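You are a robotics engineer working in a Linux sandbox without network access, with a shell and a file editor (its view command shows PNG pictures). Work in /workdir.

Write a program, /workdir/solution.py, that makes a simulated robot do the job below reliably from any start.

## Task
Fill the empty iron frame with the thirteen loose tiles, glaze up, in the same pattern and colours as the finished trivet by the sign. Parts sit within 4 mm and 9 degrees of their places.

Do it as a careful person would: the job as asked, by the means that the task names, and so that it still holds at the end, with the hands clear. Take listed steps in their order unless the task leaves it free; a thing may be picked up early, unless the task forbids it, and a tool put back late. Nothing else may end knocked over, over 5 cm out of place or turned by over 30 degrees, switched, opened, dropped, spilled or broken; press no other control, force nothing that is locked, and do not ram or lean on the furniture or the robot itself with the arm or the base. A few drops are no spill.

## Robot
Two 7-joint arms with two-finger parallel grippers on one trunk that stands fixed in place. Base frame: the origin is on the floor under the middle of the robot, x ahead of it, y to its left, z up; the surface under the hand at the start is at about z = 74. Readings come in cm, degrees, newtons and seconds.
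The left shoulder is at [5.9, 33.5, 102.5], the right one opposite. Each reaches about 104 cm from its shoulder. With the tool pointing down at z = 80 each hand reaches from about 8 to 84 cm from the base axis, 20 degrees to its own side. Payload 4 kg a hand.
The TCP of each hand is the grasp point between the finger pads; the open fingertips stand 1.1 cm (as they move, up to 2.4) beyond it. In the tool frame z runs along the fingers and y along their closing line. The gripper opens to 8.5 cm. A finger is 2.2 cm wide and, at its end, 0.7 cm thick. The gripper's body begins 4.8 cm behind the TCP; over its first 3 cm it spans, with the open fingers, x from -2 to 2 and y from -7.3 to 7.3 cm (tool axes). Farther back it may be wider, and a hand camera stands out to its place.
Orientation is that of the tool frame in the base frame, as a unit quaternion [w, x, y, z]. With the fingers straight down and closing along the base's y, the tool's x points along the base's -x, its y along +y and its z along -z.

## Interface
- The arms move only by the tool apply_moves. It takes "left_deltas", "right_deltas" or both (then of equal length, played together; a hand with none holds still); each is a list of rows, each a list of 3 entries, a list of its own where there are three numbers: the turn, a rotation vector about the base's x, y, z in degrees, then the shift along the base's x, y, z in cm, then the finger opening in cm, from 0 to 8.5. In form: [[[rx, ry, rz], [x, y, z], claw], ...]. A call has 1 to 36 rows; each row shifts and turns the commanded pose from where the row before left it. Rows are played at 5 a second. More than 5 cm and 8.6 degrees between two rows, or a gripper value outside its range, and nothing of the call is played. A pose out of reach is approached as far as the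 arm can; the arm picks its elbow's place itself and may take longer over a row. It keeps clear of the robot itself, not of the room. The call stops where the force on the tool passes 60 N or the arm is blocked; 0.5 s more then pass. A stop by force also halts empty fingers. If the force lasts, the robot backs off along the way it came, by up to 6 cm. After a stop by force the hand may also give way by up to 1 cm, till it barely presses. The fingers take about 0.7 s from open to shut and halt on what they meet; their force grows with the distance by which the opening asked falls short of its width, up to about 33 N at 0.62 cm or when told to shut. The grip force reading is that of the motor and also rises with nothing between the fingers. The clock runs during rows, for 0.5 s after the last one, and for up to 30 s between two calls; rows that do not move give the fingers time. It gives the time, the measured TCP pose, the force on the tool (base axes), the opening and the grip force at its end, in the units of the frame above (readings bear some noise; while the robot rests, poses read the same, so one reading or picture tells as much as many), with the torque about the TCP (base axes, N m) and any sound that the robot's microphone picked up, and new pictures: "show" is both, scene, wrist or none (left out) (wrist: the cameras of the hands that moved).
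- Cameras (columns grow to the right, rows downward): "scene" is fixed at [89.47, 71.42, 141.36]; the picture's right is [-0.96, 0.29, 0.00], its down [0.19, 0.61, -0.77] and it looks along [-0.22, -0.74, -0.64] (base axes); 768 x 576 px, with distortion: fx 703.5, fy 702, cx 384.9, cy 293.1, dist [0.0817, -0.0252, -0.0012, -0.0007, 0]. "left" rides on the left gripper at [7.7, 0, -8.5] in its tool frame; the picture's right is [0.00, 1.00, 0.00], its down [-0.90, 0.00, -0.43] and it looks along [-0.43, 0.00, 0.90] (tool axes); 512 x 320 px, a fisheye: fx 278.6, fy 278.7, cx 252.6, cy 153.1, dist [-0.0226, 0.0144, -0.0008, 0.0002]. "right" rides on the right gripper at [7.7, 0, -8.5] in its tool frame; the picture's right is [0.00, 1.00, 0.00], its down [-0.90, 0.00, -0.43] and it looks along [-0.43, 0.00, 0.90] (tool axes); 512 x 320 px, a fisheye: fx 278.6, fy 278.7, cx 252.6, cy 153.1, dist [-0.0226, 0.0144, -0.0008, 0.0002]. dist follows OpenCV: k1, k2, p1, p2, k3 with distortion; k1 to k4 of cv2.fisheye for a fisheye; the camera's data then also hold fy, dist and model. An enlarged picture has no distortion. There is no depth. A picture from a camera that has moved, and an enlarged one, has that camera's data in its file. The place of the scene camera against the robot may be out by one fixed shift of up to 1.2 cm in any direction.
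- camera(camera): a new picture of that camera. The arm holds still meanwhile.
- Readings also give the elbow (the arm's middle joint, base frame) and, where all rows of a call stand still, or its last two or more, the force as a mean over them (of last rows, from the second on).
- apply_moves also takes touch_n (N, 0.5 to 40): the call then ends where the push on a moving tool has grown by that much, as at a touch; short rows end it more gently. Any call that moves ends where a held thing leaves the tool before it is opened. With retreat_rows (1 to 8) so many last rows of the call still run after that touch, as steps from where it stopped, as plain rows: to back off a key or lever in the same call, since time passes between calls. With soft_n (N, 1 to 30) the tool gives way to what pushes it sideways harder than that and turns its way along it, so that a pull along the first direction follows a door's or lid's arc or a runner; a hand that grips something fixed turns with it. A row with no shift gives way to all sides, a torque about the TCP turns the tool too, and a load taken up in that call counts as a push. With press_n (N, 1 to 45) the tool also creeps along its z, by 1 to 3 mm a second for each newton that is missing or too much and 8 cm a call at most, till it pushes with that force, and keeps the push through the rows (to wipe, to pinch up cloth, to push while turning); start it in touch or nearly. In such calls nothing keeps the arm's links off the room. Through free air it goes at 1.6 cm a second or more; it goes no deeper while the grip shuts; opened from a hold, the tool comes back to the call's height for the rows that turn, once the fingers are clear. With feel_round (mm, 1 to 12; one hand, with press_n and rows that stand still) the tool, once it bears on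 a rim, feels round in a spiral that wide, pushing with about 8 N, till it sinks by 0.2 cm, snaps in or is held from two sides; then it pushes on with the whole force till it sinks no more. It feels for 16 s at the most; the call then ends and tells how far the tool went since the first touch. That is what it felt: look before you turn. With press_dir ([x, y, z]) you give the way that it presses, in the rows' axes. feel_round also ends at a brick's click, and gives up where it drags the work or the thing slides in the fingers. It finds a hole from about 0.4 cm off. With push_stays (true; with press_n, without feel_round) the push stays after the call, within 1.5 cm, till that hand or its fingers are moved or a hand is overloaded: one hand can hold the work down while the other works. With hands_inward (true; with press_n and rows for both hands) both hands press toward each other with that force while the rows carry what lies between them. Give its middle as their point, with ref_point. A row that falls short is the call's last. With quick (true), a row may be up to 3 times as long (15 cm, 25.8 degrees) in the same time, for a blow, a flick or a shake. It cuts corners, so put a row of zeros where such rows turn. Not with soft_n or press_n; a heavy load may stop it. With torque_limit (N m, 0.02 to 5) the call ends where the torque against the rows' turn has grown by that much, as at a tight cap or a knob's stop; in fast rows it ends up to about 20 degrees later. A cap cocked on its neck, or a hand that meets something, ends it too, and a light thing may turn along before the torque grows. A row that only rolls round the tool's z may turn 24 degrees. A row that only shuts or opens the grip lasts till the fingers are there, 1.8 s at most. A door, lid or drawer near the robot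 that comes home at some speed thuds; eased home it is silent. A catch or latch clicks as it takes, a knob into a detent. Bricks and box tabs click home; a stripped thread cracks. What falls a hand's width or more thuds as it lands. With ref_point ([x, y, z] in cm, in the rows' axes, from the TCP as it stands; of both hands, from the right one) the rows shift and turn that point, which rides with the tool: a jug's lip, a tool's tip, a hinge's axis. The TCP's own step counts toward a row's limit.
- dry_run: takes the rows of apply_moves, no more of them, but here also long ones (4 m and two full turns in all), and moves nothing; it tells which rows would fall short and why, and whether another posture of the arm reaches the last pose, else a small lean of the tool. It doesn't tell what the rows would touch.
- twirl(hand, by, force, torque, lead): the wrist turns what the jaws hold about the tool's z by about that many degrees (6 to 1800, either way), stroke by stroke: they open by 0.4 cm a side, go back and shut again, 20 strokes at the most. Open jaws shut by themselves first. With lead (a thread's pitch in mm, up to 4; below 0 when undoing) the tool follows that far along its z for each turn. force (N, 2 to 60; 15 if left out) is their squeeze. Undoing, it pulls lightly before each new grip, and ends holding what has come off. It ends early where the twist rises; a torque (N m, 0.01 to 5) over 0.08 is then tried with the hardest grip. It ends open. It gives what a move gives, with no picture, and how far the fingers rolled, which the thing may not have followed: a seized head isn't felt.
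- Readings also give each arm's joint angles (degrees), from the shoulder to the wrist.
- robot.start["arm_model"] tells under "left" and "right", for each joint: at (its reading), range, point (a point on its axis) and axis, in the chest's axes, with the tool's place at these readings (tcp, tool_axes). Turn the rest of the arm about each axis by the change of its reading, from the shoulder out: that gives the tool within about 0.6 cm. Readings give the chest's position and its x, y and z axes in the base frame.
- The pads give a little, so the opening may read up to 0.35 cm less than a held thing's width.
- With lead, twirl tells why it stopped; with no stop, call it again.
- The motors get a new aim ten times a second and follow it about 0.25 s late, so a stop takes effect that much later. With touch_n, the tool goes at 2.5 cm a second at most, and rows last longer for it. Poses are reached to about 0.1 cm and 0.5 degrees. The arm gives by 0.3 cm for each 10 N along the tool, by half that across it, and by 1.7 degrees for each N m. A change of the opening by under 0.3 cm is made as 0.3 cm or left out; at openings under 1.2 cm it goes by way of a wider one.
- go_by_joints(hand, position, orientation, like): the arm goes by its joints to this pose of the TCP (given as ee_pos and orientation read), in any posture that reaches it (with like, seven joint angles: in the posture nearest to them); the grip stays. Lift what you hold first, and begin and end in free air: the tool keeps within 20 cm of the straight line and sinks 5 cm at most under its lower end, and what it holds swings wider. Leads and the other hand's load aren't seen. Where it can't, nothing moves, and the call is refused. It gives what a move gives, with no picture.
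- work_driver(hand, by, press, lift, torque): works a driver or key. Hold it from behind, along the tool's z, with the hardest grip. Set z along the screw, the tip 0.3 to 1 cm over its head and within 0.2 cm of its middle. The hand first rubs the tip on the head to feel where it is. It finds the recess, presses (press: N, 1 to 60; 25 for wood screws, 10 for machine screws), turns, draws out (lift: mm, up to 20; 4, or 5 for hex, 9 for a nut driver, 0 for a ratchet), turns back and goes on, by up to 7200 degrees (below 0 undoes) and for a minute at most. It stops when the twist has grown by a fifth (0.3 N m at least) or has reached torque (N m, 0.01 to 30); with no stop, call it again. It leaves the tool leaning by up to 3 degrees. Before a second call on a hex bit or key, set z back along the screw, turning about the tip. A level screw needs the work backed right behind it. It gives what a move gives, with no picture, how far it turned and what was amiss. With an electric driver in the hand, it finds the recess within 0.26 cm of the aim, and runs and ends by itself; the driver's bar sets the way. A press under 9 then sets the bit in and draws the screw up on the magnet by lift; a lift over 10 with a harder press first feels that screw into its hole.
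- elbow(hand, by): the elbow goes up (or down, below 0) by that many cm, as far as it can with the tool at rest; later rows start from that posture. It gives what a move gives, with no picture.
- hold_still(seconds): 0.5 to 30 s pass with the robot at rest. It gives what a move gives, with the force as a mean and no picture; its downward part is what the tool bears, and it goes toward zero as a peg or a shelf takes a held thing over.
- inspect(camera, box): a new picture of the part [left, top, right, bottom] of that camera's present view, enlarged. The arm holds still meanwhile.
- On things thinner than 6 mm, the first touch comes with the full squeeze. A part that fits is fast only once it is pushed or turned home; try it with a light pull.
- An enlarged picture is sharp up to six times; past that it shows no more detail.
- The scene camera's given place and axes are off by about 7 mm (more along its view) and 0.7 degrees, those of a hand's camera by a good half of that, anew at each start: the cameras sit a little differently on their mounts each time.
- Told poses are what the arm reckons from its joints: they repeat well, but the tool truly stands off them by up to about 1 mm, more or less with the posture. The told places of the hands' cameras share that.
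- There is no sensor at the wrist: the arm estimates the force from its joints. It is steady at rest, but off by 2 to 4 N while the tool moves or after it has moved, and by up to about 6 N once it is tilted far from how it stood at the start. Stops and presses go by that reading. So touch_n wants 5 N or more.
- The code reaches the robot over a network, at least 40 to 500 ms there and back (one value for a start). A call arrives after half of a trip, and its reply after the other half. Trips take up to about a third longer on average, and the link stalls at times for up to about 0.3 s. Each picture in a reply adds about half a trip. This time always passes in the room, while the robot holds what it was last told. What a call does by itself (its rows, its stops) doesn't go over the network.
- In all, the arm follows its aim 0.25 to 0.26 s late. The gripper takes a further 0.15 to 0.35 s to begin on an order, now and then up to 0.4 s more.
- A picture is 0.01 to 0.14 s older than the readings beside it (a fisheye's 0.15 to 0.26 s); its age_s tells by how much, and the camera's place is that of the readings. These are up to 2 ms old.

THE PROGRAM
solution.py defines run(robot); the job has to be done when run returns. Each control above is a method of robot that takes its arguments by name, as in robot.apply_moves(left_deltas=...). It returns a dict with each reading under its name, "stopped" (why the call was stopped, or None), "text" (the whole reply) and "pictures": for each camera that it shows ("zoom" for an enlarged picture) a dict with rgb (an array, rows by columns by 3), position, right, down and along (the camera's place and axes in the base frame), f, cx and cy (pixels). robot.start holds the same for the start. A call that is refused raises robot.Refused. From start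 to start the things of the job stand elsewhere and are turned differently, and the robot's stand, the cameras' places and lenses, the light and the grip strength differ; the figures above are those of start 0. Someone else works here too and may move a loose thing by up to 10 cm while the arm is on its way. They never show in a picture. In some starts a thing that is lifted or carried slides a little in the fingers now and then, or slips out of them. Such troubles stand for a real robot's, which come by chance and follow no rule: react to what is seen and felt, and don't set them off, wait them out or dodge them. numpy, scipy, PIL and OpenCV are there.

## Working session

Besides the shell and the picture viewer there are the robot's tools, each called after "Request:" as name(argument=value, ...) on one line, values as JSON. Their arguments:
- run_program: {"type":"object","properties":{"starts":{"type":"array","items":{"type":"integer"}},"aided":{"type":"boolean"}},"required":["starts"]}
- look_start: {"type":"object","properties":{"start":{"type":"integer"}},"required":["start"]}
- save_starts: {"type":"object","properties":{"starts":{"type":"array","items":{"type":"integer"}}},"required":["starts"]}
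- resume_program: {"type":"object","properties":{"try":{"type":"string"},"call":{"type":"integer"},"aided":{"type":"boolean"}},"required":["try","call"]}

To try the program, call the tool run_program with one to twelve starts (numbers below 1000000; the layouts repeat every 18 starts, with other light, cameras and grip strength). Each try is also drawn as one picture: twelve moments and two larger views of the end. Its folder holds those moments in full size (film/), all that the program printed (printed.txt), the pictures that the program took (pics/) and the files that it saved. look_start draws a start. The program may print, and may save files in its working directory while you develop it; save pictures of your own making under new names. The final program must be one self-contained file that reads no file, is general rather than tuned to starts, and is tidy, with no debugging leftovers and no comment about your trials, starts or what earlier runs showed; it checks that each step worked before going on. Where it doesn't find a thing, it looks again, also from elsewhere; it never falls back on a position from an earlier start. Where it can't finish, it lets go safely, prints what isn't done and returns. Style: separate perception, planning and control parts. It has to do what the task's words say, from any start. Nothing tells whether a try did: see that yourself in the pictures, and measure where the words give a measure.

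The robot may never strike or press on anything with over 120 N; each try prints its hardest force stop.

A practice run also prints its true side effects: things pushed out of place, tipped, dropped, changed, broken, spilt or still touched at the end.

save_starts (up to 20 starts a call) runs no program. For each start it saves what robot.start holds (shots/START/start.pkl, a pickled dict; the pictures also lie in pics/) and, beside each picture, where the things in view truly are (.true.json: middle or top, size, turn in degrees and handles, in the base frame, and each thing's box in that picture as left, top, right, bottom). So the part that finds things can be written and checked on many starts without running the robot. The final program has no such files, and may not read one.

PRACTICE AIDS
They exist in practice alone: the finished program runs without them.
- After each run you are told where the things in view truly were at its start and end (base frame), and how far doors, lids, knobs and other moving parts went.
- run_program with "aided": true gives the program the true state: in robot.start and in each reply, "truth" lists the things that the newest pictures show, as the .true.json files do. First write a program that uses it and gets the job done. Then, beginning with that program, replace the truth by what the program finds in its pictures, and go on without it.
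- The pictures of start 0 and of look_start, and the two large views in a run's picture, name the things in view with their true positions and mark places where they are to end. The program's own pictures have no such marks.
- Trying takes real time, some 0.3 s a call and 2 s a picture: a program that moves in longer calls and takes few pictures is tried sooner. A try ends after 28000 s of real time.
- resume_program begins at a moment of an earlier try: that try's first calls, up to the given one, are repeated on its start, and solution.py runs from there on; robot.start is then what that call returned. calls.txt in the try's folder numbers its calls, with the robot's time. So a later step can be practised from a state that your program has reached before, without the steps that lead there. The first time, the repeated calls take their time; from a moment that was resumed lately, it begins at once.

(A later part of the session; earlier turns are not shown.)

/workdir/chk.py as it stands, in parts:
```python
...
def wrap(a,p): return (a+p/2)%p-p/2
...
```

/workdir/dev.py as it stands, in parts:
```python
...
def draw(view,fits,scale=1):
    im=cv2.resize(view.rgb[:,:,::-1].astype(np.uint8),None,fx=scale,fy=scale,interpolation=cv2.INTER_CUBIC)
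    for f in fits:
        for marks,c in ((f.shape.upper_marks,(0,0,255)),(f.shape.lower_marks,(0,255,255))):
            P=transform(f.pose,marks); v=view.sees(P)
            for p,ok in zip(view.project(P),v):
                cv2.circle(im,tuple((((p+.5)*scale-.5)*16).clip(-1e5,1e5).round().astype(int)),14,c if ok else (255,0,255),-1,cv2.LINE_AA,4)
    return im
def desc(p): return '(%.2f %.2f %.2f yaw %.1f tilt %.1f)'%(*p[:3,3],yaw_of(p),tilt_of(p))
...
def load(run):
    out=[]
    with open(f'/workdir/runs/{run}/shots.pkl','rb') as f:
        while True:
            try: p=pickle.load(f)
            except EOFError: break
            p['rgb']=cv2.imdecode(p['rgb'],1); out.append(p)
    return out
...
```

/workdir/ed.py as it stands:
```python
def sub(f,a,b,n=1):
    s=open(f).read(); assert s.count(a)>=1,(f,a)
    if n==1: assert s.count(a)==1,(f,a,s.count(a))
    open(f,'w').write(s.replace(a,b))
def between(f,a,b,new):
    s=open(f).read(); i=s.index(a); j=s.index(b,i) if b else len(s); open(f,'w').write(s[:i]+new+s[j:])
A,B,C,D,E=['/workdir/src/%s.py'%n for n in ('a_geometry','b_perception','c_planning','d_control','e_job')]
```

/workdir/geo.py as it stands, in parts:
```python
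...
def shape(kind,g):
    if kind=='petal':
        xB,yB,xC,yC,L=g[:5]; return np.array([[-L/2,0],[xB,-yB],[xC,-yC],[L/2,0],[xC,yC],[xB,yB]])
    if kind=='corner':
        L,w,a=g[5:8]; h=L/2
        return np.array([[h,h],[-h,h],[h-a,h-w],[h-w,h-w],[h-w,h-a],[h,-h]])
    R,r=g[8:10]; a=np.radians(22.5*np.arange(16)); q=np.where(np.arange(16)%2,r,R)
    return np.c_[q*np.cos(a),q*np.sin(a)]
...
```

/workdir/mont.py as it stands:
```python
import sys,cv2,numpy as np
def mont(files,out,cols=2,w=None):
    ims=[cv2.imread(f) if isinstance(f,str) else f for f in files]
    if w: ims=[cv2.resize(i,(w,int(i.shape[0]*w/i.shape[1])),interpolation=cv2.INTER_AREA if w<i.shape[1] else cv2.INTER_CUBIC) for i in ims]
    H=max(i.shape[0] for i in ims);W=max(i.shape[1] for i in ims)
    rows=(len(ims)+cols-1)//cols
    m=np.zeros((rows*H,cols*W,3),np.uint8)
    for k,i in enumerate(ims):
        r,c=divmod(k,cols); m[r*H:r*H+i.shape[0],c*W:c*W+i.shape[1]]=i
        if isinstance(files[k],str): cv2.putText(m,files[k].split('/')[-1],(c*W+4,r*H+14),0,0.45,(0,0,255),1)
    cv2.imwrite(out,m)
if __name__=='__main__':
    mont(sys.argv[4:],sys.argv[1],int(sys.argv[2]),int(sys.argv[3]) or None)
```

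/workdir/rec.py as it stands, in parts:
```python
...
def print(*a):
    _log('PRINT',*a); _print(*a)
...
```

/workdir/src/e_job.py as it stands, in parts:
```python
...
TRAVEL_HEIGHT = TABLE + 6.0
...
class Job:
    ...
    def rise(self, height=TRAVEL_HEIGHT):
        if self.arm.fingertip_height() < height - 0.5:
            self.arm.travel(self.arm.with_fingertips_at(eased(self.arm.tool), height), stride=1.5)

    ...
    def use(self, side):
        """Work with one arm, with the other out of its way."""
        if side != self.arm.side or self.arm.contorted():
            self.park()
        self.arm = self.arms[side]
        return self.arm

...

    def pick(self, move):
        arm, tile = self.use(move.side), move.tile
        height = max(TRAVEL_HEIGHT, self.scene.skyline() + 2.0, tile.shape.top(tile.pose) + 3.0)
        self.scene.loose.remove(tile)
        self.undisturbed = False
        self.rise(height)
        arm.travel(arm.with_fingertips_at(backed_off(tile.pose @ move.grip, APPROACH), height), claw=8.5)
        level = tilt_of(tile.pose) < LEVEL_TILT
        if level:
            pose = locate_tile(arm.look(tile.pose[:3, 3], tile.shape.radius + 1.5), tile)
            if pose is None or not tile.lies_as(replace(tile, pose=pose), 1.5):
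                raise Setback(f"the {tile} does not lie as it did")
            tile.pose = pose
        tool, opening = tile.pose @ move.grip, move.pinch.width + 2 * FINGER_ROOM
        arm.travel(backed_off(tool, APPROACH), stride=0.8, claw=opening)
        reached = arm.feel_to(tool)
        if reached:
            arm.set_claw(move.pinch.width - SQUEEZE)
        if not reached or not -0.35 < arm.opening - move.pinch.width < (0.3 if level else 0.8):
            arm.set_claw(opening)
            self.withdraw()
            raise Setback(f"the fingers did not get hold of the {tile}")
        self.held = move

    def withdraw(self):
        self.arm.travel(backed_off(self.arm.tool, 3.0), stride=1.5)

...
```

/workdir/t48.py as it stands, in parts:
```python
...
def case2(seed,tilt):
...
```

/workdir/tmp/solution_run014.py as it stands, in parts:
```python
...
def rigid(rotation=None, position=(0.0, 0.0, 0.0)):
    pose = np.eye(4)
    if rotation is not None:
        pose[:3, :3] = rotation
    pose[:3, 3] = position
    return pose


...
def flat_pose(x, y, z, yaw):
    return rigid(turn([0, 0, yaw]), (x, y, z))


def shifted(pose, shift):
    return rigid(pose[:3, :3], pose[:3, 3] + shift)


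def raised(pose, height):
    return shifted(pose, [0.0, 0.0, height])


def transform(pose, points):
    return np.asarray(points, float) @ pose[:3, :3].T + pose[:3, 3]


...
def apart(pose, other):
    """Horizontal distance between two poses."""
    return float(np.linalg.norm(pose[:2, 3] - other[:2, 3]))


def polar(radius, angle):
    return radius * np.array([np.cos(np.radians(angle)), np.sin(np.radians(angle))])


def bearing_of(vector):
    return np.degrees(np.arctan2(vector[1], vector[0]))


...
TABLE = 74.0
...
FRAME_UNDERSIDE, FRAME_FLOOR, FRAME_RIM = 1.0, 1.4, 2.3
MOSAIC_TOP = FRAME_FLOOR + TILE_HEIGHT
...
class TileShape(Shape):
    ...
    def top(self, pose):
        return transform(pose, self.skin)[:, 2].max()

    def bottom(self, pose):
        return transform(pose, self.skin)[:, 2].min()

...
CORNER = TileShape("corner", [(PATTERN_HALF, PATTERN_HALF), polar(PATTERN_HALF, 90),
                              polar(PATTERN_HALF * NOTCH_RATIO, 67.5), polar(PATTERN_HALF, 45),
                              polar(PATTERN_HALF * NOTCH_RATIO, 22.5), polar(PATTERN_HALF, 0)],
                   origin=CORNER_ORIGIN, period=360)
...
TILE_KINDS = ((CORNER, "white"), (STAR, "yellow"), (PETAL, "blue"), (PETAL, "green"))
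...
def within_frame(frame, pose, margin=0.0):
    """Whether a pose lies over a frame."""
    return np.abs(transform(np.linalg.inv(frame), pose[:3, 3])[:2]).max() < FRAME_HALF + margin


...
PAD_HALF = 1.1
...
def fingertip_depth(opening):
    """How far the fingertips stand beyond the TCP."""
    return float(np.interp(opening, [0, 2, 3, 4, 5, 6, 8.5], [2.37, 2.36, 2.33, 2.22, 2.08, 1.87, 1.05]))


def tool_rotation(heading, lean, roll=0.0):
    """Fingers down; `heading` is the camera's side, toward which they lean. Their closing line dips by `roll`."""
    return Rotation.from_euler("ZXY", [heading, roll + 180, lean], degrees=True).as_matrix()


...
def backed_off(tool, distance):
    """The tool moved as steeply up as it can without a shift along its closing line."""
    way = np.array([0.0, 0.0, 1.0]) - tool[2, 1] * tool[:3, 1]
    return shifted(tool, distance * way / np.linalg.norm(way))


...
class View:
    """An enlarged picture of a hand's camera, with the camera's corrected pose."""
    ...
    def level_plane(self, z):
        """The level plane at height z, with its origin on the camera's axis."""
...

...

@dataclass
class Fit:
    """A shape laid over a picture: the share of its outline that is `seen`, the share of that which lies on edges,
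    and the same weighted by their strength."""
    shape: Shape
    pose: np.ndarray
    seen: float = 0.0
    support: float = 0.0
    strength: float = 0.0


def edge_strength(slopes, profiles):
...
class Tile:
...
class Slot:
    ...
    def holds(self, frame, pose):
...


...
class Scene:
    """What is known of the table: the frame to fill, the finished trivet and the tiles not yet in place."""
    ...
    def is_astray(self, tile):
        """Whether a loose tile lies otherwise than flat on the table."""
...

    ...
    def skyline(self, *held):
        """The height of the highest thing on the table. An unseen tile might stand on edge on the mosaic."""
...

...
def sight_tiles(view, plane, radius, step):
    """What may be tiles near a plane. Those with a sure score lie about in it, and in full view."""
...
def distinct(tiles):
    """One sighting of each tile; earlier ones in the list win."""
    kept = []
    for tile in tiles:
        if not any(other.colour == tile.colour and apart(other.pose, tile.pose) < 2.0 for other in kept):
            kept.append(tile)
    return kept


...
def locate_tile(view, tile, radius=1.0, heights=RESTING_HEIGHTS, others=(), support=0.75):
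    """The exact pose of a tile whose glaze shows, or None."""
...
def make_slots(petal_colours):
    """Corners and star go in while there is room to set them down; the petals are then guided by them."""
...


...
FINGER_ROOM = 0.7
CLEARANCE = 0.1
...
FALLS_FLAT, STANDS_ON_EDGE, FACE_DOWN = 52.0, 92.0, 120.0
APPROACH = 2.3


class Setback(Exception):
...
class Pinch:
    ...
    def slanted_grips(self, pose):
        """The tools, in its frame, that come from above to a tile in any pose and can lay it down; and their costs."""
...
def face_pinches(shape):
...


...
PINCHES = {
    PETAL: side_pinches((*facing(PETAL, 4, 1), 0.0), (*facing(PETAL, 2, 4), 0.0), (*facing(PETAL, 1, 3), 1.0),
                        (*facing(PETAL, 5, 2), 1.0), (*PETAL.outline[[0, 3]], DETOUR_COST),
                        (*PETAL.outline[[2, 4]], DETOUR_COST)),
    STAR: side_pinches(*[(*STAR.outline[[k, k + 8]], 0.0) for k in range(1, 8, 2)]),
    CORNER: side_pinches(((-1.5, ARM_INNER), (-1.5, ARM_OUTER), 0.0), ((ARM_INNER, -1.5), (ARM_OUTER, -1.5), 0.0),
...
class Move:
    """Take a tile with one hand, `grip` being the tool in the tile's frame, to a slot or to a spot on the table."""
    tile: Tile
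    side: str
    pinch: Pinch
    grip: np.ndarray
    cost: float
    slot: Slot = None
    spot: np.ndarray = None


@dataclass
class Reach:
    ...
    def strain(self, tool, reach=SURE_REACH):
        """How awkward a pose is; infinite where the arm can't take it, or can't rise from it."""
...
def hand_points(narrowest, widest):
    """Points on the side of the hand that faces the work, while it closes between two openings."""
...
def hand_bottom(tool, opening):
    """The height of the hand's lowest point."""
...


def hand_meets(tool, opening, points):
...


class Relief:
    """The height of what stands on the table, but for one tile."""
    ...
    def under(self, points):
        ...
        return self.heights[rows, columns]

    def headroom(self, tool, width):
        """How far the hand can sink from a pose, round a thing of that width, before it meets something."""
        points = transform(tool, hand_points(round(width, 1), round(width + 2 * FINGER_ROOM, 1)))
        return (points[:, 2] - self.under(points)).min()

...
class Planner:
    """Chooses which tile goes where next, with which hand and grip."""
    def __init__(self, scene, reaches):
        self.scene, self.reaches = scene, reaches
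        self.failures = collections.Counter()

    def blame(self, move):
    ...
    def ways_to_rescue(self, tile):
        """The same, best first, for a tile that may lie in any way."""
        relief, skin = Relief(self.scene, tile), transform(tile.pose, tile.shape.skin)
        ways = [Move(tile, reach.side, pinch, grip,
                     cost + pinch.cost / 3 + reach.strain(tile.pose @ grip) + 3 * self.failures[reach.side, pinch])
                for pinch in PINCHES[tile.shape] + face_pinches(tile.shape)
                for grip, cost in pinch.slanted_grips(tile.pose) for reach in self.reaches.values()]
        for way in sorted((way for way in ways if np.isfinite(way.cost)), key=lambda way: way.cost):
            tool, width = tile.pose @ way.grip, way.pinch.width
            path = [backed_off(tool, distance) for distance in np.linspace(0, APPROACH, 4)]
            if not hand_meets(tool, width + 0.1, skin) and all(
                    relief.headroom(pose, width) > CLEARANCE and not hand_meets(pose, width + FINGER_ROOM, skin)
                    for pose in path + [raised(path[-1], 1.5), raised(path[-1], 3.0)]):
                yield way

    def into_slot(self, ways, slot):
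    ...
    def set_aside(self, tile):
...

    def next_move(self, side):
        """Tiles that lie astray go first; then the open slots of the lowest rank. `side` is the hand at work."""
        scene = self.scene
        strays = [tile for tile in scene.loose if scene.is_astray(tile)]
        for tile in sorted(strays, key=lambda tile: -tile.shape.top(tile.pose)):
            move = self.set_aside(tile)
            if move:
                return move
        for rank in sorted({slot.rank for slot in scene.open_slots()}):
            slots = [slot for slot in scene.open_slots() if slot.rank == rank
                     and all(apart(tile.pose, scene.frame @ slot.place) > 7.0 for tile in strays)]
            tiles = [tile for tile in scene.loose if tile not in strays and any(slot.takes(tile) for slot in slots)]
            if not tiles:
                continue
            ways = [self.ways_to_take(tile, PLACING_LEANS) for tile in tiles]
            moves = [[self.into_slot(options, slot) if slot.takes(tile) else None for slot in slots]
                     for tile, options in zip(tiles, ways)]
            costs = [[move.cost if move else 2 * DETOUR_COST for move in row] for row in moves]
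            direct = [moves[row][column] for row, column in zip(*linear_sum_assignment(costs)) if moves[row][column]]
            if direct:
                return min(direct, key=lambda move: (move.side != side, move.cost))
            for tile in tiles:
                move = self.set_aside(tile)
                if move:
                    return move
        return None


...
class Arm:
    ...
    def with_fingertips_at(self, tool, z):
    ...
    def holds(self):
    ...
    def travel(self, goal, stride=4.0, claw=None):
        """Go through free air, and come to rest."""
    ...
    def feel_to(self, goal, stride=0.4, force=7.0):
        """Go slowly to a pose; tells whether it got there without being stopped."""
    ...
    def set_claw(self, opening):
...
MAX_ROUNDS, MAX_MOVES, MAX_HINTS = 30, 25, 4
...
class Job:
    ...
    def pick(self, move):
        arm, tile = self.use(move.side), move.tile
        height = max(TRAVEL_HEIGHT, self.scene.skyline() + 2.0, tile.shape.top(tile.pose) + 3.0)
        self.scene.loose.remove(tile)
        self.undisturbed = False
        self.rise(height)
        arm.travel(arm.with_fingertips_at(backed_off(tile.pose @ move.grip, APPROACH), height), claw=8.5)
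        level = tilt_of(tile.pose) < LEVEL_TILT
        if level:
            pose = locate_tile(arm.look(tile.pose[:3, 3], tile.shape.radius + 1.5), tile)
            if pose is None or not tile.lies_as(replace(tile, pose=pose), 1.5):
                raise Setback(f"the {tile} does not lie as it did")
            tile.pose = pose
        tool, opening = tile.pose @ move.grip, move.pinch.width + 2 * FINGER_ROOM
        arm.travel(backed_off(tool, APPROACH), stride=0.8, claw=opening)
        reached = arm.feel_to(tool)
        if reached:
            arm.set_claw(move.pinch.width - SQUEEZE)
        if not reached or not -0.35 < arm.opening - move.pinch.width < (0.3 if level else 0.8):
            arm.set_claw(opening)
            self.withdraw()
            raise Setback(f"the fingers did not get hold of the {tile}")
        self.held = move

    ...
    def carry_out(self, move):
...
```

View /workdir/tmp/m.png

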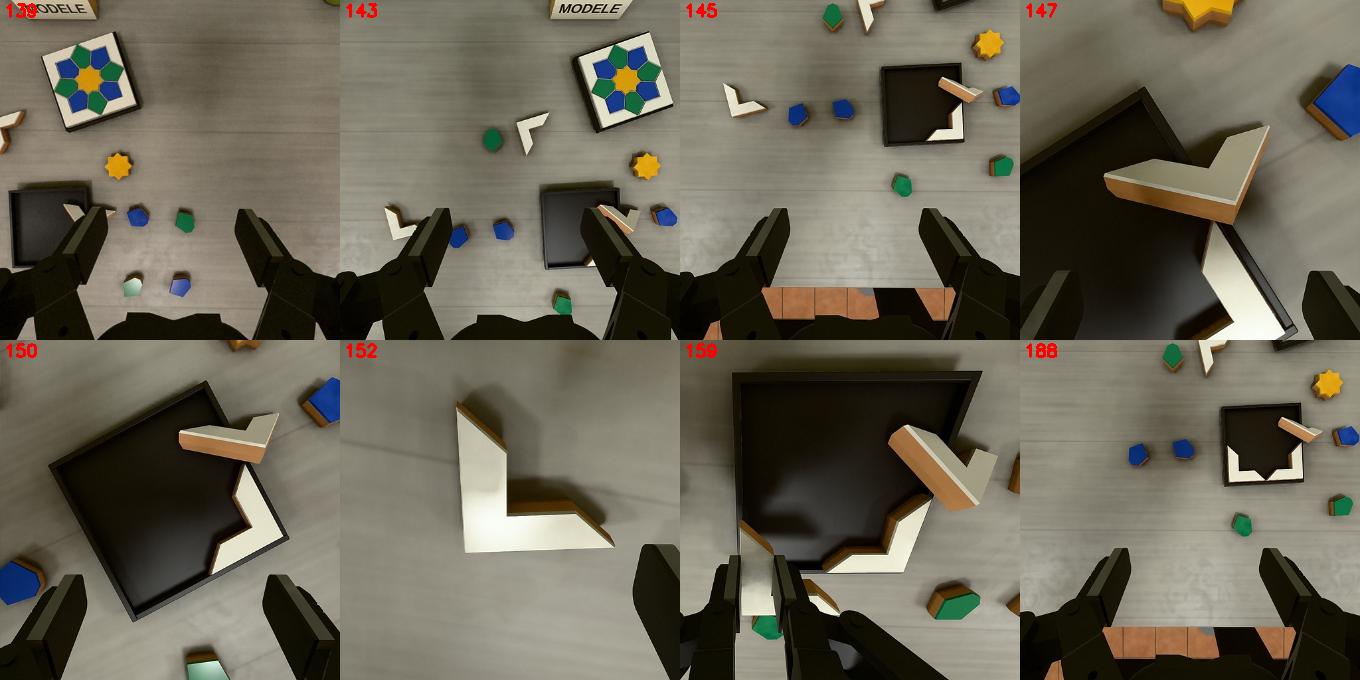

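```bash
cd /workdir && grep -n "def desc" -A3 dev.py; cat > t55.py <<'EOF'
from t38 import *
from t27 import reaches
def pic(run,k,opening=8.5):
    d=json.load(open(f'runs/{run}/pics/{k:03d}_zoom.json')); d['rgb']=cv2.imread(f'runs/{run}/pics/{k:03d}_zoom.png')[:,:,::-1]
    return View(d,0,np.eye(4),opening)
if __name__=='__main__':
    run='015_start2022'
    sc=Scene(frame=flat_pose(64.8,6.2,76.3,93),trivet=flat_pose(92,5,76.3,0),slots=make_slots(['green','blue']*4))
    for s in sc.slots: s.filled=apart(sc.frame@s.place,flat_pose(60.3,1.2,0,0))<1.5
    print([int(s.filled) for s in sc.slots])
    v=pic(run,145); H=[t for t in sight_tiles(v,v.level_plane(75.6),30,.2)]
    v2=pic(run,143); H+=sight_tiles(v2,v2.level_plane(75.6),30,.2)
    for t in H:
        if t.colour=='white': print(desc(t.pose),t.score)
    v=pic(run,147); ims=[]
    for t in H:
        if t.colour=='white' and apart(t.pose,flat_pose(68,-2,0,0))<8:
            p=locate_tile(v,t,2.5); print('located',p is not None and desc(p),p is not None and (CORNER.top(p),CORNER.bottom(p)))
            if p is not None: ims.append(cv2.resize(draw(v,[Fit(CORNER,p)]),(500,500))); pickle.dump((sc,p),open('tmp/p2022.pkl','wb'))
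    ims and mont(ims,'tmp/m.png',3)
EOF
python3 t55.py
```

```text
13:def desc(p): return '(%.2f %.2f %.2f yaw %.1f tilt %.1f)'%(*p[:3,3],yaw_of(p),tilt_of(p))
14-def truth_pose(t):
15-    n=t['name']; sh=FRAME if ('frame' in n or 'trivet' in n) else STAR if 'star' in n else PETAL if 'petal' in n else CORNER if 'corner' in n else None
16-    if sh is None: return None,None
[0, 1, 0, 0, 0, 0, 0, 0, 0, 0, 0, 0, 0]
(60.72 -0.13 75.60 yaw -175.6 tilt 0.0) 0.9681314
(65.12 41.47 75.60 yaw 102.4 tilt 0.0) 0.9665543
(68.12 -3.13 75.60 yaw 131.7 tilt 0.0) 0.4875688
(65.52 39.47 75.60 yaw -166.8 tilt 0.0) 0.47212934
(60.32 2.07 75.60 yaw 93.7 tilt 0.0) 0.4561628
(64.32 43.27 75.60 yaw -146.3 tilt 0.0) 0.4492863
(67.92 42.27 75.60 yaw 17.6 tilt 0.0) 0.44116992
(60.52 -2.13 75.60 yaw 79.0 tilt 0.0) 0.44007066
(62.92 -0.13 75.60 yaw -90.7 tilt 0.0) 0.43531802
(63.12 41.27 75.60 yaw -2.9 tilt 0.0) 0.4302822
(62.72 -2.33 75.60 yaw 5.9 tilt 0.0) 0.4126242
(58.52 -0.33 75.60 yaw -70.2 tilt 0.0) 0.40503684
(70.12 -1.33 75.60 yaw 169.8 tilt 0.0) 0.40497392
(65.92 44.07 75.60 yaw -76.1 tilt 0.0) 0.382584
(57.92 1.87 75.60 yaw 5.9 tilt 0.0) 0.38169834
(63.32 15.67 75.60 yaw -175.6 tilt 0.0) 0.36389214
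(65.32 -3.53 75.60 yaw -120.0 tilt 0.0) 0.35028076
(84.07 15.78 75.60 yaw 17.6 tilt 0.0) 0.98373836
(90.67 -9.62 75.60 yaw -161.0 tilt 0.0) 0.9694509
(87.27 -0.02 75.60 yaw 108.3 tilt 0.0) 0.96274525
(100.27 -6.22 75.60 yaw -70.2 tilt 0.0) 0.9597993
(96.87 3.38 75.60 yaw 17.6 tilt 0.0) 0.9441107
(87.87 -1.82 75.60 yaw -161.0 tilt 0.0) 0.5807647
(66.87 -3.02 75.60 yaw 131.7 tilt 0.0) 0.5766271
(98.27 -7.02 75.60 yaw -163.9 tilt 0.0) 0.5739261
(99.67 -4.42 75.60 yaw 17.6 tilt 0.0) 0.5649698
(89.07 0.78 75.60 yaw 17.6 tilt 0.0) 0.56123906
(60.07 10.78 75.60 yaw 90.7 tilt 0.0) 0.55022705
(92.47 -9.02 75.60 yaw -70.2 tilt 0.0) 0.5468985
(83.67 17.78 75.60 yaw -87.8 tilt 0.0) 0.5310659
(89.87 -7.62 75.60 yaw 108.3 tilt 0.0) 0.5310291
(102.27 -6.02 75.60 yaw -178.5 tilt 0.0) 0.45643514
(101.27 -3.62 75.60 yaw 128.8 tilt 0.0) 0.45297566
(85.27 -0.02 75.60 yaw -2.9 tilt 0.0) 0.4493602
(99.47 2.18 75.60 yaw -178.5 tilt 0.0) 0.4486448
(101.07 -8.42 75.60 yaw 29.3 tilt 0.0) 0.4442667
(91.67 3.58 75.60 yaw 64.4 tilt 0.0) 0.44219926
(96.07 -9.82 75.60 yaw -120.0 tilt 0.0) 0.43774685
(85.87 16.78 75.60 yaw 122.9 tilt 0.0) 0.43665662
(82.07 15.38 75.60 yaw 102.4 tilt 0.0) 0.4316282
(82.07 17.78 75.60 yaw -175.6 tilt 0.0) 0.42139086
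(88.07 -8.02 75.60 yaw -2.9 tilt 0.0) 0.4169554
(98.67 -8.82 75.60 yaw 87.8 tilt 0.0) 0.4143405
(66.07 29.38 75.60 yaw -5.9 tilt 0.0) 0.40583113
(86.07 -2.82 75.60 yaw -52.7 tilt 0.0) 0.40493402
(83.87 20.98 75.60 yaw -87.8 tilt 0.0) 0.39634112
(72.67 -4.62 75.60 yaw -14.6 tilt 0.0) 0.38529697
(87.27 -5.42 75.60 yaw 155.1 tilt 0.0) 0.38341787
(101.87 -0.82 75.60 yaw -2.9 tilt 0.0) 0.38186824
(68.47 42.38 75.60 yaw 17.6 tilt 0.0) 0.3809041
(100.27 -0.82 75.60 yaw -29.3 tilt 0.0) 0.38030022
(59.27 30.98 75.60 yaw -14.6 tilt 0.0) 0.37222853
(67.87 29.58 75.60 yaw 105.4 tilt 0.0) 0.36436132
(67.87 31.38 75.60 yaw -114.1 tilt 0.0) 0.36068097
(57.67 31.38 75.60 yaw 70.2 tilt 0.0) 0.35806125
located (59.83 0.95 77.00 yaw -176.8 tilt 0.0) (np.float64(77.0), np.float64(75.4))
located (67.20 -1.84 77.53 yaw 129.6 tilt 46.4) (np.float64(79.62705454428551), np.float64(74.18250378216311))
located False False
located False False
located False False
located False False
located (67.20 -1.85 77.53 yaw 129.6 tilt 46.4) (np.float64(79.62078184906291), np.float64(74.17731120792682))
located (67.20 -1.84 77.53 yaw 129.6 tilt 46.4) (np.float64(79.6272482914419), np.float64(74.18266087942432))
located False False
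```

```bash
cd /workdir && cat > t56.py <<'EOF'
from t55 import *
sc,p=pickle.load(open('tmp/p2022.pkl','rb'))
tile=Tile(CORNER,'white',p); sc.loose=[tile]
print(p[:3,:3].round(2))
relief, skin = Relief(sc, tile), transform(tile.pose, tile.shape.skin)
for pinch in PINCHES[tile.shape] + face_pinches(tile.shape)[:2]:
    C=collections.Counter(); best=[]
    g=list(pinch.slanted_grips(tile.pose))
    for grip,cost in g:
        tool=tile.pose@grip
        if not any(np.isfinite(r.strain(tool)) for r in reaches.values()): C['strain']+=1; continue
        if hand_meets(tool,pinch.width+.1,skin): C['meets']+=1; continue
        h=relief.headroom(tool,pinch.width); best.append((round(float(h),2),round(float(cost),1))); C['rest']+=1
    print(np.round(pinch.centre,1),np.round(pinch.line,1),'roll %.0f'%np.degrees(np.arcsin((p[:3,:3]@pinch.line)[2])),len(g),dict(C),sorted(best,reverse=True)[:3])
P=Planner(sc,reaches); W=list(P.ways_to_rescue(tile)); print(len(W)); print(P.set_aside(tile))
EOF
python3 t56.py
```

```text
[[-0.38 -0.64  0.67]
 [ 0.67 -0.69 -0.27]
 [ 0.64  0.34  0.69]]
[-1.5  1.2 -0.2] [0. 1. 0.] roll 20 108 {'strain': 54, 'meets': 51, 'rest': 3} [(-0.04, 4.4), (-0.1, 3.1), (-0.3, 2.5)]
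[-1.5  1.2 -0.2] [-0. -1. -0.] roll -20 108 {'meets': 9, 'strain': 99} []
[ 1.2 -1.5 -0.2] [1. 0. 0.] roll 40 108 {'strain': 108} []
[ 1.2 -1.5 -0.2] [-1. -0. -0.] roll -40 108 {'strain': 54, 'rest': 12, 'meets': 42} [(-0.45, 4.6), (-0.47, 5.2), (-0.5, 5.5)]
[ 0.8  0.8 -0.2] [0.7 0.7 0. ] roll 44 108 {'strain': 108} []
[ 0.8  0.8 -0.2] [-0.7 -0.7 -0. ] roll -44 108 {'strain': 108} []
[-2.4  1.2 -0.8] [ 0.  0. -1.] roll -44 108 {'rest': 104, 'meets': 4} [(-0.16, 8.9), (-0.33, 7.5), (-0.35, 7.5)]
[-2.4  1.2 -0.8] [-0. -0.  1.] roll 44 108 {'rest': 108} [(-0.16, 8.9), (-0.33, 7.5), (-0.35, 7.5)]
0
None
```

View /workdir/tmp/m.png

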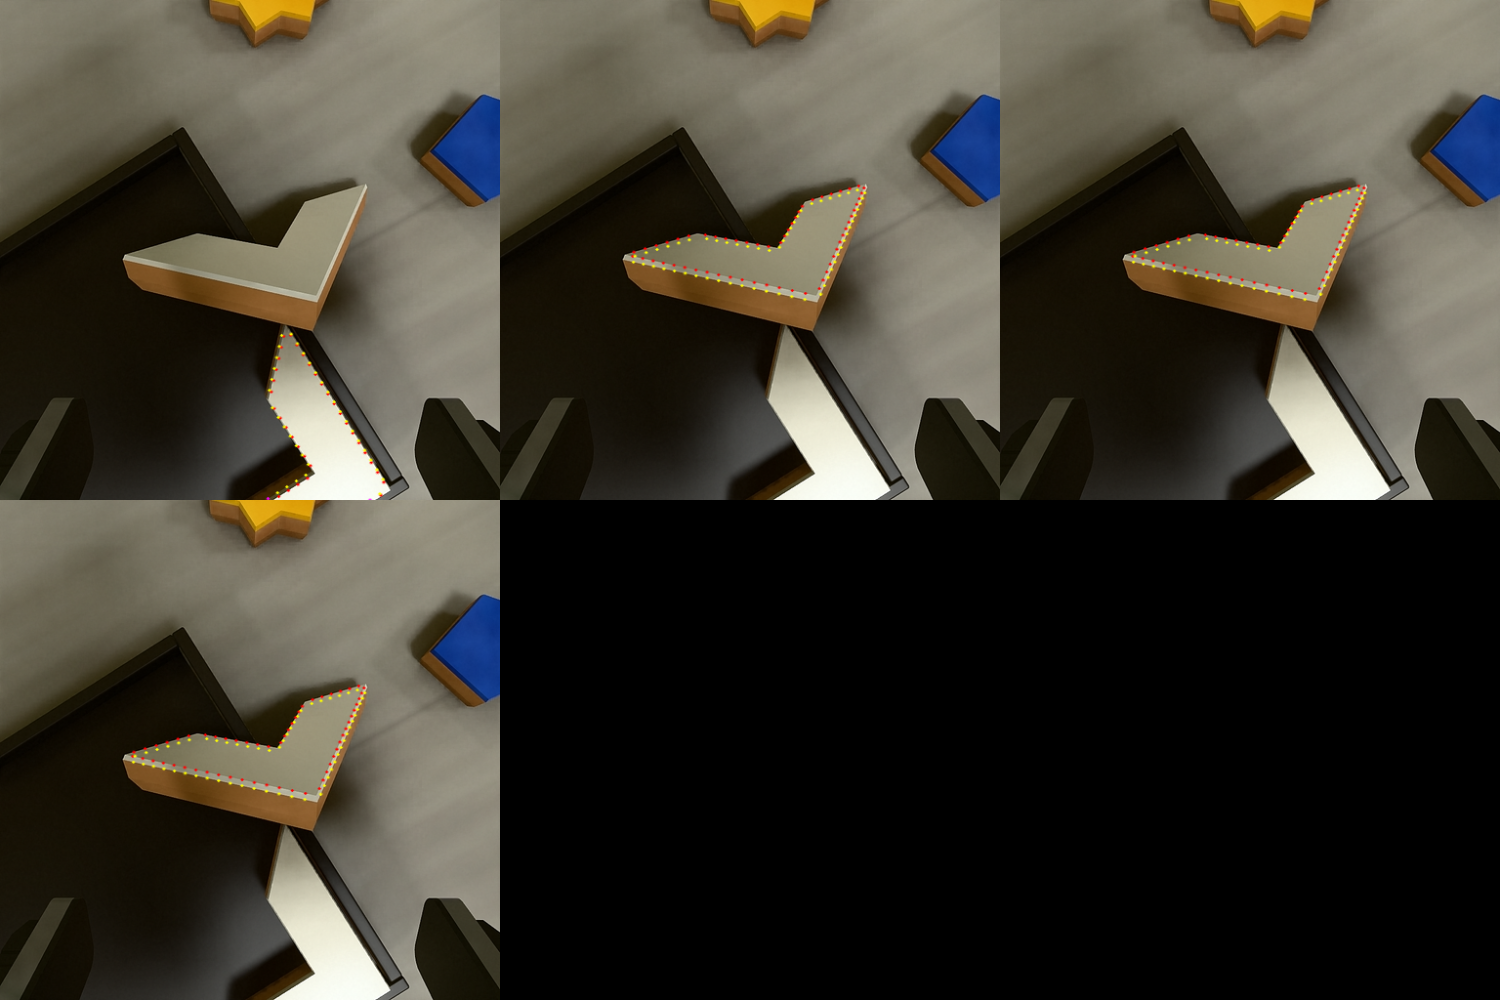

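```bash
cd /workdir && cat > t56.py <<'EOF'
from t55 import *
sc,p=pickle.load(open('tmp/p2022.pkl','rb'))
tile=Tile(CORNER,'white',p); sc.loose=[tile]
relief, skin = Relief(sc, tile), transform(tile.pose, tile.shape.skin)
for pinch in face_pinches(tile.shape)[::2]:
    C=collections.Counter(); best=[]
    g=list(pinch.slanted_grips(tile.pose))
    for grip,cost in g:
        tool=tile.pose@grip
        if not any(np.isfinite(r.strain(tool)) for r in reaches.values()): C['strain']+=1; continue
        if hand_meets(tool,pinch.width+.1,skin): C['meets']+=1; continue
        path = [backed_off(tool, distance) for distance in np.linspace(0, APPROACH, 4)]
        path+= [raised(path[-1], 1.5), raised(path[-1], 3.0)]
        h=[relief.headroom(x,pinch.width) for x in path]; m=[int(hand_meets(x,pinch.width+FINGER_ROOM,skin)) for x in path]
        best.append((round(float(min(h)),2),round(float(cost),1),''.join(map(str,m)))); C['rest']+=1
    print(np.round(pinch.centre,1),len(g),dict(C),sorted(best,reverse=True)[:3])
EOF
python3 t56.py
```

```text
[-2.4  1.2 -0.8] 108 {'rest': 104, 'meets': 4} [(-0.28, 8.9, '000010'), (-0.44, 8.3, '000010'), (-0.48, 7.5, '000010')]
[-1.8  1.2 -0.8] 108 {'rest': 107, 'meets': 1} [(-0.18, 8.3, '000010'), (-0.18, 8.1, '000000'), (-0.34, 8.9, '000000')]
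[-1.2  1.2 -0.8] 108 {'rest': 108} [(-0.08, 8.9, '000000'), (-0.24, 7.5, '000010'), (-0.44, 7.0, '000010')]
[-0.6  1.2 -0.8] 108 {'rest': 108} [(-0.25, 8.9, '000000'), (-0.33, 8.1, '000000'), (-0.73, 7.1, '000000')]
[ 0.   1.2 -0.8] 108 {'rest': 108} [(-0.56, 8.9, '000000'), (-0.64, 8.1, '000000'), (-0.64, 7.5, '000000')]
[ 0.6  1.2 -0.8] 108 {'rest': 108} [(-0.71, 9.3, '000000'), (-0.76, 9.9, '000000'), (-0.78, 8.3, '000000')]
[ 1.2 -2.4 -0.8] 108 {'rest': 108} [(-0.42, 7.5, '000000'), (-0.46, 8.1, '000000'), (-0.49, 8.9, '000000')]
[ 1.2 -1.8 -0.8] 108 {'rest': 108} [(-0.36, 6.9, '000000'), (-0.47, 7.5, '000000'), (-0.48, 6.6, '000000')]
[ 1.2 -1.2 -0.8] 108 {'rest': 108} [(-0.31, 7.5, '000000'), (-0.36, 7.2, '000000'), (-0.48, 8.1, '000000')]
[ 1.2 -0.6 -0.8] 108 {'rest': 108} [(-0.86, 9.9, '000000'), (-0.94, 9.3, '000000'), (-0.94, 8.9, '000000')]
[ 1.2  0.  -0.8] 108 {'rest': 108} [(-1.05, 7.2, '000000'), (-1.06, 8.9, '000000'), (-1.06, 7.2, '000000')]
[ 1.2  0.6 -0.8] 108 {'rest': 108} [(-0.87, 7.1, '000000'), (-0.87, 7.1, '000000'), (-0.87, 6.5, '000000')]
[ 1.2  1.2 -0.8] 108 {'rest': 108} [(-0.6, 8.1, '000000'), (-0.61, 8.3, '000000'), (-0.61, 7.5, '000000')]
```

```bash
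cd /workdir && cat > t57.py <<'EOF'
from t48 import *
def pack(sc,t): return dict(frame=sc.frame,filled=[s.filled for s in sc.slots],loose=[(x.colour,x.pose) for x in sc.loose])
KIND={c:s for s,c in TILE_KINDS}
def unpack(d):
    sc=Scene(frame=d['frame'],trivet=flat_pose(95,12,76.3,0),slots=make_slots(['green','blue']*4))
    for s,f in zip(sc.slots,d['filled']): s.filled=f
    sc.loose=[Tile(KIND[c],c,p) for c,p in d['loose']]; return sc,sc.loose[-1]
if __name__=='__main__':
    out=[]
    for seed in range(int(sys.argv[1]),int(sys.argv[2])):
        sc,t,slot,n=case2(seed+1000,(10,30,45,60,90,170)[seed%6])
        if not within_frame(sc.frame,t.pose,3.0) or slot.holds(sc.frame,t.pose) or not sc.is_astray(t): continue
        t0=time.time(); m=Planner(sc,reaches).set_aside(t)
        out.append(dict(pack(sc,t),seed=seed,ok=bool(m),time=time.time()-t0,n=n))
    pickle.dump(out,open(f'tmp/cases_{sys.argv[1]}.pkl','wb'))
EOF
(OMP_NUM_THREADS=1 timeout 570 python3 t57.py 0 330 & OMP_NUM_THREADS=1 timeout 570 python3 t57.py 330 660; wait); python3 - <<'EOF'
from t57 import *
C=[c for f in glob.glob('tmp/cases_*.pkl') for c in pickle.load(open(f,'rb'))]
print(len(C),sum(not c['ok'] for c in C),max(c['time'] for c in C))
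for c in C:
    if not c['ok']:
        sc,t=unpack(c); print(c['seed'],c['n'],t,desc(np.linalg.inv(sc.frame)@t.pose),'top %.1f'%t.shape.top(t.pose))
EOF
```

```text
462 15 5.8414623737335205
399 7 blue petal (-3.40 -2.46 1.15 yaw -97.3 tilt 62.1) top 79.3
437 0 white corner (7.71 0.02 -0.07 yaw 6.6 tilt 146.8) top 79.0
445 2 white corner (-8.01 3.41 1.05 yaw 62.0 tilt 36.4) top 78.9
460 6 blue petal (-7.69 -0.67 -0.65 yaw -111.6 tilt 89.5) top 77.7
473 11 green petal (7.74 2.07 -0.37 yaw 82.4 tilt 90.5) top 78.0
645 8 blue petal (2.96 2.63 0.92 yaw -49.6 tilt 70.7) top 79.1
3 2 white corner (-9.61 0.26 0.28 yaw 136.5 tilt 8.8) top 76.9
54 0 white corner (-7.61 -8.54 -0.69 yaw -175.3 tilt 0.1) top 75.6
57 5 blue petal (-3.34 2.69 1.51 yaw 170.0 tilt 36.6) top 79.2
110 6 blue petal (3.14 2.13 1.70 yaw -46.3 tilt 47.9) top 79.3
120 3 white corner (10.25 -7.06 -0.11 yaw 153.8 tilt 39.0) top 78.1
172 11 green petal (-7.54 -2.30 0.10 yaw -165.6 tilt 110.4) top 79.2
179 3 white corner (7.55 6.09 0.01 yaw -98.6 tilt 129.1) top 79.6
227 5 blue petal (4.65 1.07 0.14 yaw 179.6 tilt 149.7) top 78.8
311 9 green petal (7.89 1.45 -0.46 yaw 131.0 tilt 81.6) top 77.8
```

```bash
cd /workdir && cat > t58.py <<'EOF'
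from t57 import *
import dev
C=[c for f in sorted(glob.glob('tmp/cases_*.pkl')) for c in pickle.load(open(f,'rb')) if not c['ok']]
sc,p=pickle.load(open('tmp/p2022.pkl','rb')); sc.loose=[Tile(CORNER,'white',p)]; C.append(dict(pack(sc,None),seed=2022))
def run(name):
    r=''
    for c in C:
        sc,t=unpack(c); P=Planner(sc,reaches); w=next(P.ways_to_rescue(t),None); r+='%5s'%('-' if w is None else 'Y' if P.set_aside(t) else 'w')
    print('%-12s'%name,r,flush=True)
if __name__=='__main__':
    print(' '*12,''.join('%5d'%c['seed'] for c in C))
    run('base')
    dev.FINGER_ROOM=.35; run('room.35')
    dev.CLEARANCE=-.1; run('+clear-.1')
    dev.PICKING_ROLL=58; run('+roll58')
EOF
python3 t58.py
```

```text
                 3   54   57  110  120  172  179  227  311  399  437  445  460  473  645 2022
base             -    -    -    -    -    -    -    -    -    -    -    -    -    -    -    -
room.35          -    -    -    -    -    -    Y    -    -    Y    Y    -    -    -    -    Y
+clear-.1        Y    -    Y    Y    Y    -    Y    Y    Y    Y    Y    -    -    -    -    Y
+roll58          Y    -    Y    Y    Y    -    Y    Y    Y    Y    Y    -    -    -    -    Y
```

```bash
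cd /workdir && python3 - <<'EOF'
from t58 import *
print(' '*12,''.join('%5d'%c['seed'] for c in C))
dev.FINGER_ROOM=.35; dev.CLEARANCE=0.02; run('.35/.02')
dev.FINGER_ROOM=.7; dev.CLEARANCE=0.02; run('.7/.02')
EOF
cat > e7.py <<'EOF'
from ed import *
sub(C,'''APPROACH = 2.3
''','''APPROACH = 2.3
STROKE_LENGTH, MAX_STROKES = 4.0, 6
''')
sub(C,'''@dataclass
class Reach:''','''@dataclass
class Stroke:
    """Push a tile with the shut fingers of one hand, from one pose of the tool to another."""
    tile: Tile
    side: str
    start: np.ndarray
    end: np.ndarray


@dataclass
class Reach:''')
sub(C,'''        self.failures = collections.Counter()
''','''        self.failures, self.strokes = collections.Counter(), []
''')
sub(C,'''    def next_move(self, side):''','''    def push_free(self, tile):
        """A stroke that gives a tile with no room for a grip another pose; or None.
        It goes where least is in the way, rather outward than inward, and not as earlier strokes did."""
        relief, skin = Relief(self.scene, tile), transform(tile.pose, tile.shape.skin)
        outward = bearing_of(skin.mean(axis=0) - self.scene.frame[:3, 3])

        def cost(bearing):
            ahead = skin + np.append(polar(1.0, bearing), 0.0)
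            repeats = sum(abs(wrap(bearing - earlier)) < 40 for earlier in self.strokes)
            return (relief.under(ahead) - ahead[:, 2]).max() + abs(wrap(bearing - outward)) / 120 + 2 * repeats

        heights = [z for z in TABLE + 0.25 + np.array([0.3, FRAME_RIM, MOSAIC_TOP]) if z < skin[:, 2].max() - 0.3]
        for bearing in sorted(range(0, 360, 20), key=cost) if len(self.strokes) < MAX_STROKES else ():
            for z, offset, lean, reach in itertools.product(heights, (0, -1, 1, -2, 2), (0, 20), self.reaches.values()):
                exposed, way = skin[skin[:, 2] > z + 0.3], np.append(polar(1.0, bearing), 0.0)
                aim = np.append(exposed[:, :2].mean(axis=0) + polar(offset, bearing + 90), z)
                rotation = tool_rotation(reach.outward(aim), lean)
                tool = rigid(rotation, aim - rotation @ [-PAD_HALF * (lean > 0), 0.0, fingertip_depth(0.0)])
                run = [distance for distance in np.arange(-8.0, 3.0, 0.4)
                       if hand_meets(shifted(tool, distance * way), 0.0, exposed)]
                if len(run) < 4:
                    continue
                path = [shifted(tool, (run[0] + distance) * way) for distance in np.linspace(-1.5, STROKE_LENGTH, 8)]
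                if (all(np.isfinite(reach.strain(pose)) and relief.headroom(pose, 0.0) > CLEARANCE for pose in path)
                        and not any(hand_meets(raised(path[0], up), FINGER_ROOM, skin) for up in range(5))):
                    self.strokes.append(bearing)
                    return Stroke(tile, reach.side, path[0], path[-1])
        return None

    def next_move(self, side):''')
sub(C,'''            move = self.set_aside(tile)
            if move:
                return move
        for rank in''','''            move = self.set_aside(tile) or self.push_free(tile)
            if move:
                return move
        for rank in''')
sub(C,'''            for tile in tiles:
                move = self.set_aside(tile)
''','''            for tile in tiles:
                move = self.set_aside(tile) or self.push_free(tile)
''')
sub(E,'''    def pick(self, move):
        arm, tile = self.use(move.side), move.tile
        height = max(TRAVEL_HEIGHT, self.scene.skyline() + 2.0, tile.shape.top(tile.pose) + 3.0)
        self.scene.loose.remove(tile)
        self.undisturbed = False
        self.rise(height)
        arm.travel(arm.with_fingertips_at(backed_off(tile.pose @ move.grip, APPROACH), height), claw=8.5)
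''','''    def come_over(self, tile, tool, claw):
        """Bring the hand high over a pose in which it will work on a tile; that tile's place is then unknown."""
        height = max(TRAVEL_HEIGHT, self.scene.skyline() + 2.0, tile.shape.top(tile.pose) + 3.0)
        self.scene.loose.remove(tile)
        self.undisturbed = False
        self.rise(height)
        self.arm.travel(self.arm.with_fingertips_at(tool, height), claw=claw)

    def push(self, stroke):
        arm = self.use(stroke.side)
        self.come_over(stroke.tile, stroke.start, claw=8.5)
        arm.set_claw(0.0)
        if arm.feel_to(stroke.start):
            arm.feel_to(stroke.end, stride=0.25)
        self.withdraw()

    def pick(self, move):
        arm, tile = self.use(move.side), move.tile
        self.come_over(tile, backed_off(tile.pose @ move.grip, APPROACH), claw=8.5)
''')
EOF
cp -r src tmp/src_v7; PYTHONPATH=. python3 e7.py; sed -n '/def carry_out/,/def work(self)/p' src/e_job.py
```

```text
                 3   54   57  110  120  172  179  227  311  399  437  445  460  473  645 2022
.35/.02          Y    -    -    Y    -    -    Y    Y    Y    Y    Y    -    -    -    -    Y
.7/.02           -    -    -    Y    -    -    -    Y    Y    -    -    -    -    -    -    -
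    def carry_out(self, move):
        try:
            if move.slot:
                self.place(move)
            else:
                self.pick(move)
                self.put_down(move.spot)
        except Setback:
            self.planner.blame(move)
            raise

    # ---------------------------------------------------------------------------- the whole

    def work_round(self):
        """Survey the table, then move tiles while that holds good; tells whether there was anything to do."""
        for side in ("right", "left"):
            if not self.arms[side].calibrated:
                self.calibrate(side)
        self.survey()
        moves = 0
        while (move := self.planner.next_move(self.arm.side)) is not None:
            moves += 1
            astray = self.scene.is_astray(move.tile)
            self.carry_out(move)
            if astray or moves > MAX_MOVES:
                break
        return moves > 0

    def work(self):
```

```bash
cd /workdir && cat > e8.py <<'EOF'
from ed import *
sub(C,'''    spot: np.ndarray = None

''','''    spot: np.ndarray = None
    room: float = FINGER_ROOM

''')
sub(C,'''    def headroom(self, tool, width):
        """How far the hand can sink from a pose, round a thing of that width, before it meets something."""
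        points = transform(tool, hand_points(round(width, 1), round(width + 2 * FINGER_ROOM, 1)))
''','''    def headroom(self, tool, width, room=FINGER_ROOM):
        """How far the hand can sink from a pose, round a thing of that width, before it meets something."""
        points = transform(tool, hand_points(round(width, 1), round(width + 2 * room, 1)))
''')
sub(C,'''        """The same, best first, for a tile that may lie in any way."""''',
 '''        """The same, best first, for a tile that may lie in any way. Grips with little room to spare come last."""''')
sub(C,'''        for way in sorted((way for way in ways if np.isfinite(way.cost)), key=lambda way: way.cost):
''','''        ways = sorted((way for way in ways if np.isfinite(way.cost)), key=lambda way: way.cost)
        for (room, clearance), way in itertools.product(((FINGER_ROOM, CLEARANCE), (FINGER_ROOM / 2, 0.02)), ways):
''')
sub(C,'''                    relief.headroom(pose, width) > CLEARANCE and not hand_meets(pose, width + FINGER_ROOM, skin)
                    for pose in path + [raised(path[-1], 1.5), raised(path[-1], 3.0)]):
                yield way
''','''                    relief.headroom(pose, width, room) > clearance and not hand_meets(pose, width + room, skin)
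                    for pose in path + [raised(path[-1], 1.5), raised(path[-1], 3.0)]):
                yield replace(way, room=room)
''')
sub(C,'''relief.headroom(pose, 0.0) > CLEARANCE for pose in path)''','''relief.headroom(pose, 0.0, 0.1) > CLEARANCE for pose in path)''')
sub(E,'''move.pinch.width + 2 * FINGER_ROOM''','''move.pinch.width + 2 * move.room''')
sub(E,'''        moves = 0
        while (move := self.planner.next_move(self.arm.side)) is not None:
            moves += 1
            astray = self.scene.is_astray(move.tile)
            self.carry_out(move)
            if astray or moves > MAX_MOVES:
                break
        return moves > 0
''','''        for count in range(MAX_MOVES):
            move = self.planner.next_move(self.arm.side)
            if move is None:
                return count > 0
            if isinstance(move, Stroke):
                self.push(move)
                break
            astray = self.scene.is_astray(move.tile)
            self.carry_out(move)
            if astray:
                break
        return True
''')
EOF
PYTHONPATH=. python3 e8.py; cat > t59.py <<'EOF'
from t58 import *
for c in C:
    sc,t=unpack(c); P=Planner(sc,reaches); t0=time.time(); m=P.set_aside(t); t1=time.time(); s=P.push_free(t)
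    rel=np.linalg.inv(sc.frame)
    print(c['seed'],t,desc(rel@t.pose),'grip',m and m.room,'%.1fs'%(t1-t0),'| stroke',s and (s.side,(rel@s.start)[:2,3].round(1),(rel@s.end)[:2,3].round(1),round(float(hand_bottom(s.start,0)),2)),'%.1fs'%(time.time()-t1))
EOF
python3 t59.py | sed 's/array//g'
```

```text
3 white corner (-9.61 0.26 0.28 yaw 136.5 tilt 8.8) grip 0.35 1.2s | stroke ('left', ([-5.5, -3.4]), ([-11. ,  -2.6]), 76.55) 0.5s
54 white corner (-7.61 -8.54 -0.69 yaw -175.3 tilt 0.1) grip None 1.7s | stroke ('left', ([ -0.6, -10.4]), ([-6.1, -9.7]), 74.55) 1.4s
57 blue petal (-3.34 2.69 1.51 yaw 170.0 tilt 36.6) grip None 2.0s | stroke ('left', ([-0.9,  0.5]), ([-5.7,  3.3]), 77.25) 0.6s
110 blue petal (3.14 2.13 1.70 yaw -46.3 tilt 47.9) grip 0.35 4.6s | stroke ('left', ([0.6, 0.2]), ([5.5, 2.8]), 77.23) 0.6s
120 white corner (10.25 -7.06 -0.11 yaw 153.8 tilt 39.0) grip None 1.0s | stroke ('left', ([ 6.2, -6. ]), ([10.5, -9.5]), 77.25) 0.5s
172 green petal (-7.54 -2.30 0.10 yaw -165.6 tilt 110.4) grip None 7.8s | stroke ('left', ([-4.4, -1.8]), ([-9.8, -2.6]), 77.25) 0.5s
179 white corner (7.55 6.09 0.01 yaw -98.6 tilt 129.1) grip 0.35 2.9s | stroke ('left', ([5.4, 1.4]), ([7.4, 6.5]), 76.53) 0.4s
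227 blue petal (4.65 1.07 0.14 yaw 179.6 tilt 149.7) grip 0.35 6.5s | stroke ('left', ([ 1.4, -0.6]), ([6.3, 2.1]), 77.25) 0.5s
311 green petal (7.89 1.45 -0.46 yaw 131.0 tilt 81.6) grip 0.35 7.6s | stroke ('left', ([5.6, 0.4]), ([11. ,  1.3]), 77.25) 0.3s
399 blue petal (-3.40 -2.46 1.15 yaw -97.3 tilt 62.1) grip 0.35 4.3s | stroke ('left', ([-3. , -7.2]), ([-4.7, -2. ]), 77.25) 0.3s
437 white corner (7.71 0.02 -0.07 yaw 6.6 tilt 146.8) grip 0.35 1.1s | stroke ('left', ([ 0.6, -1.5]), ([ 6. , -0.4]), 76.55) 0.3s
445 white corner (-8.01 3.41 1.05 yaw 62.0 tilt 36.4) grip None 1.5s | stroke ('left', ([-4.7,  7. ]), ([-8.4,  2.9]), 76.53) 0.3s
460 blue petal (-7.69 -0.67 -0.65 yaw -111.6 tilt 89.5) grip None 5.1s | stroke ('left', ([-5.4,  0.1]), ([-10.9,  -0.7]), 77.25) 0.3s
473 green petal (7.74 2.07 -0.37 yaw 82.4 tilt 90.5) grip None 4.3s | stroke ('left', ([5.2, 1.7]), ([10.6,  2.8]), 77.23) 0.4s
645 blue petal (2.96 2.63 0.92 yaw -49.6 tilt 70.7) grip None 5.0s | stroke ('left', ([2.9, 6.2]), ([4.9, 1.1]), 77.23) 0.5s
2022 white corner (-8.16 -1.98 1.23 yaw 36.6 tilt 46.4) grip 0.35 6.8s | stroke ('left', ([-1.8, -0.8]), ([-7.3, -1.4]), 76.53) 0.4s
```

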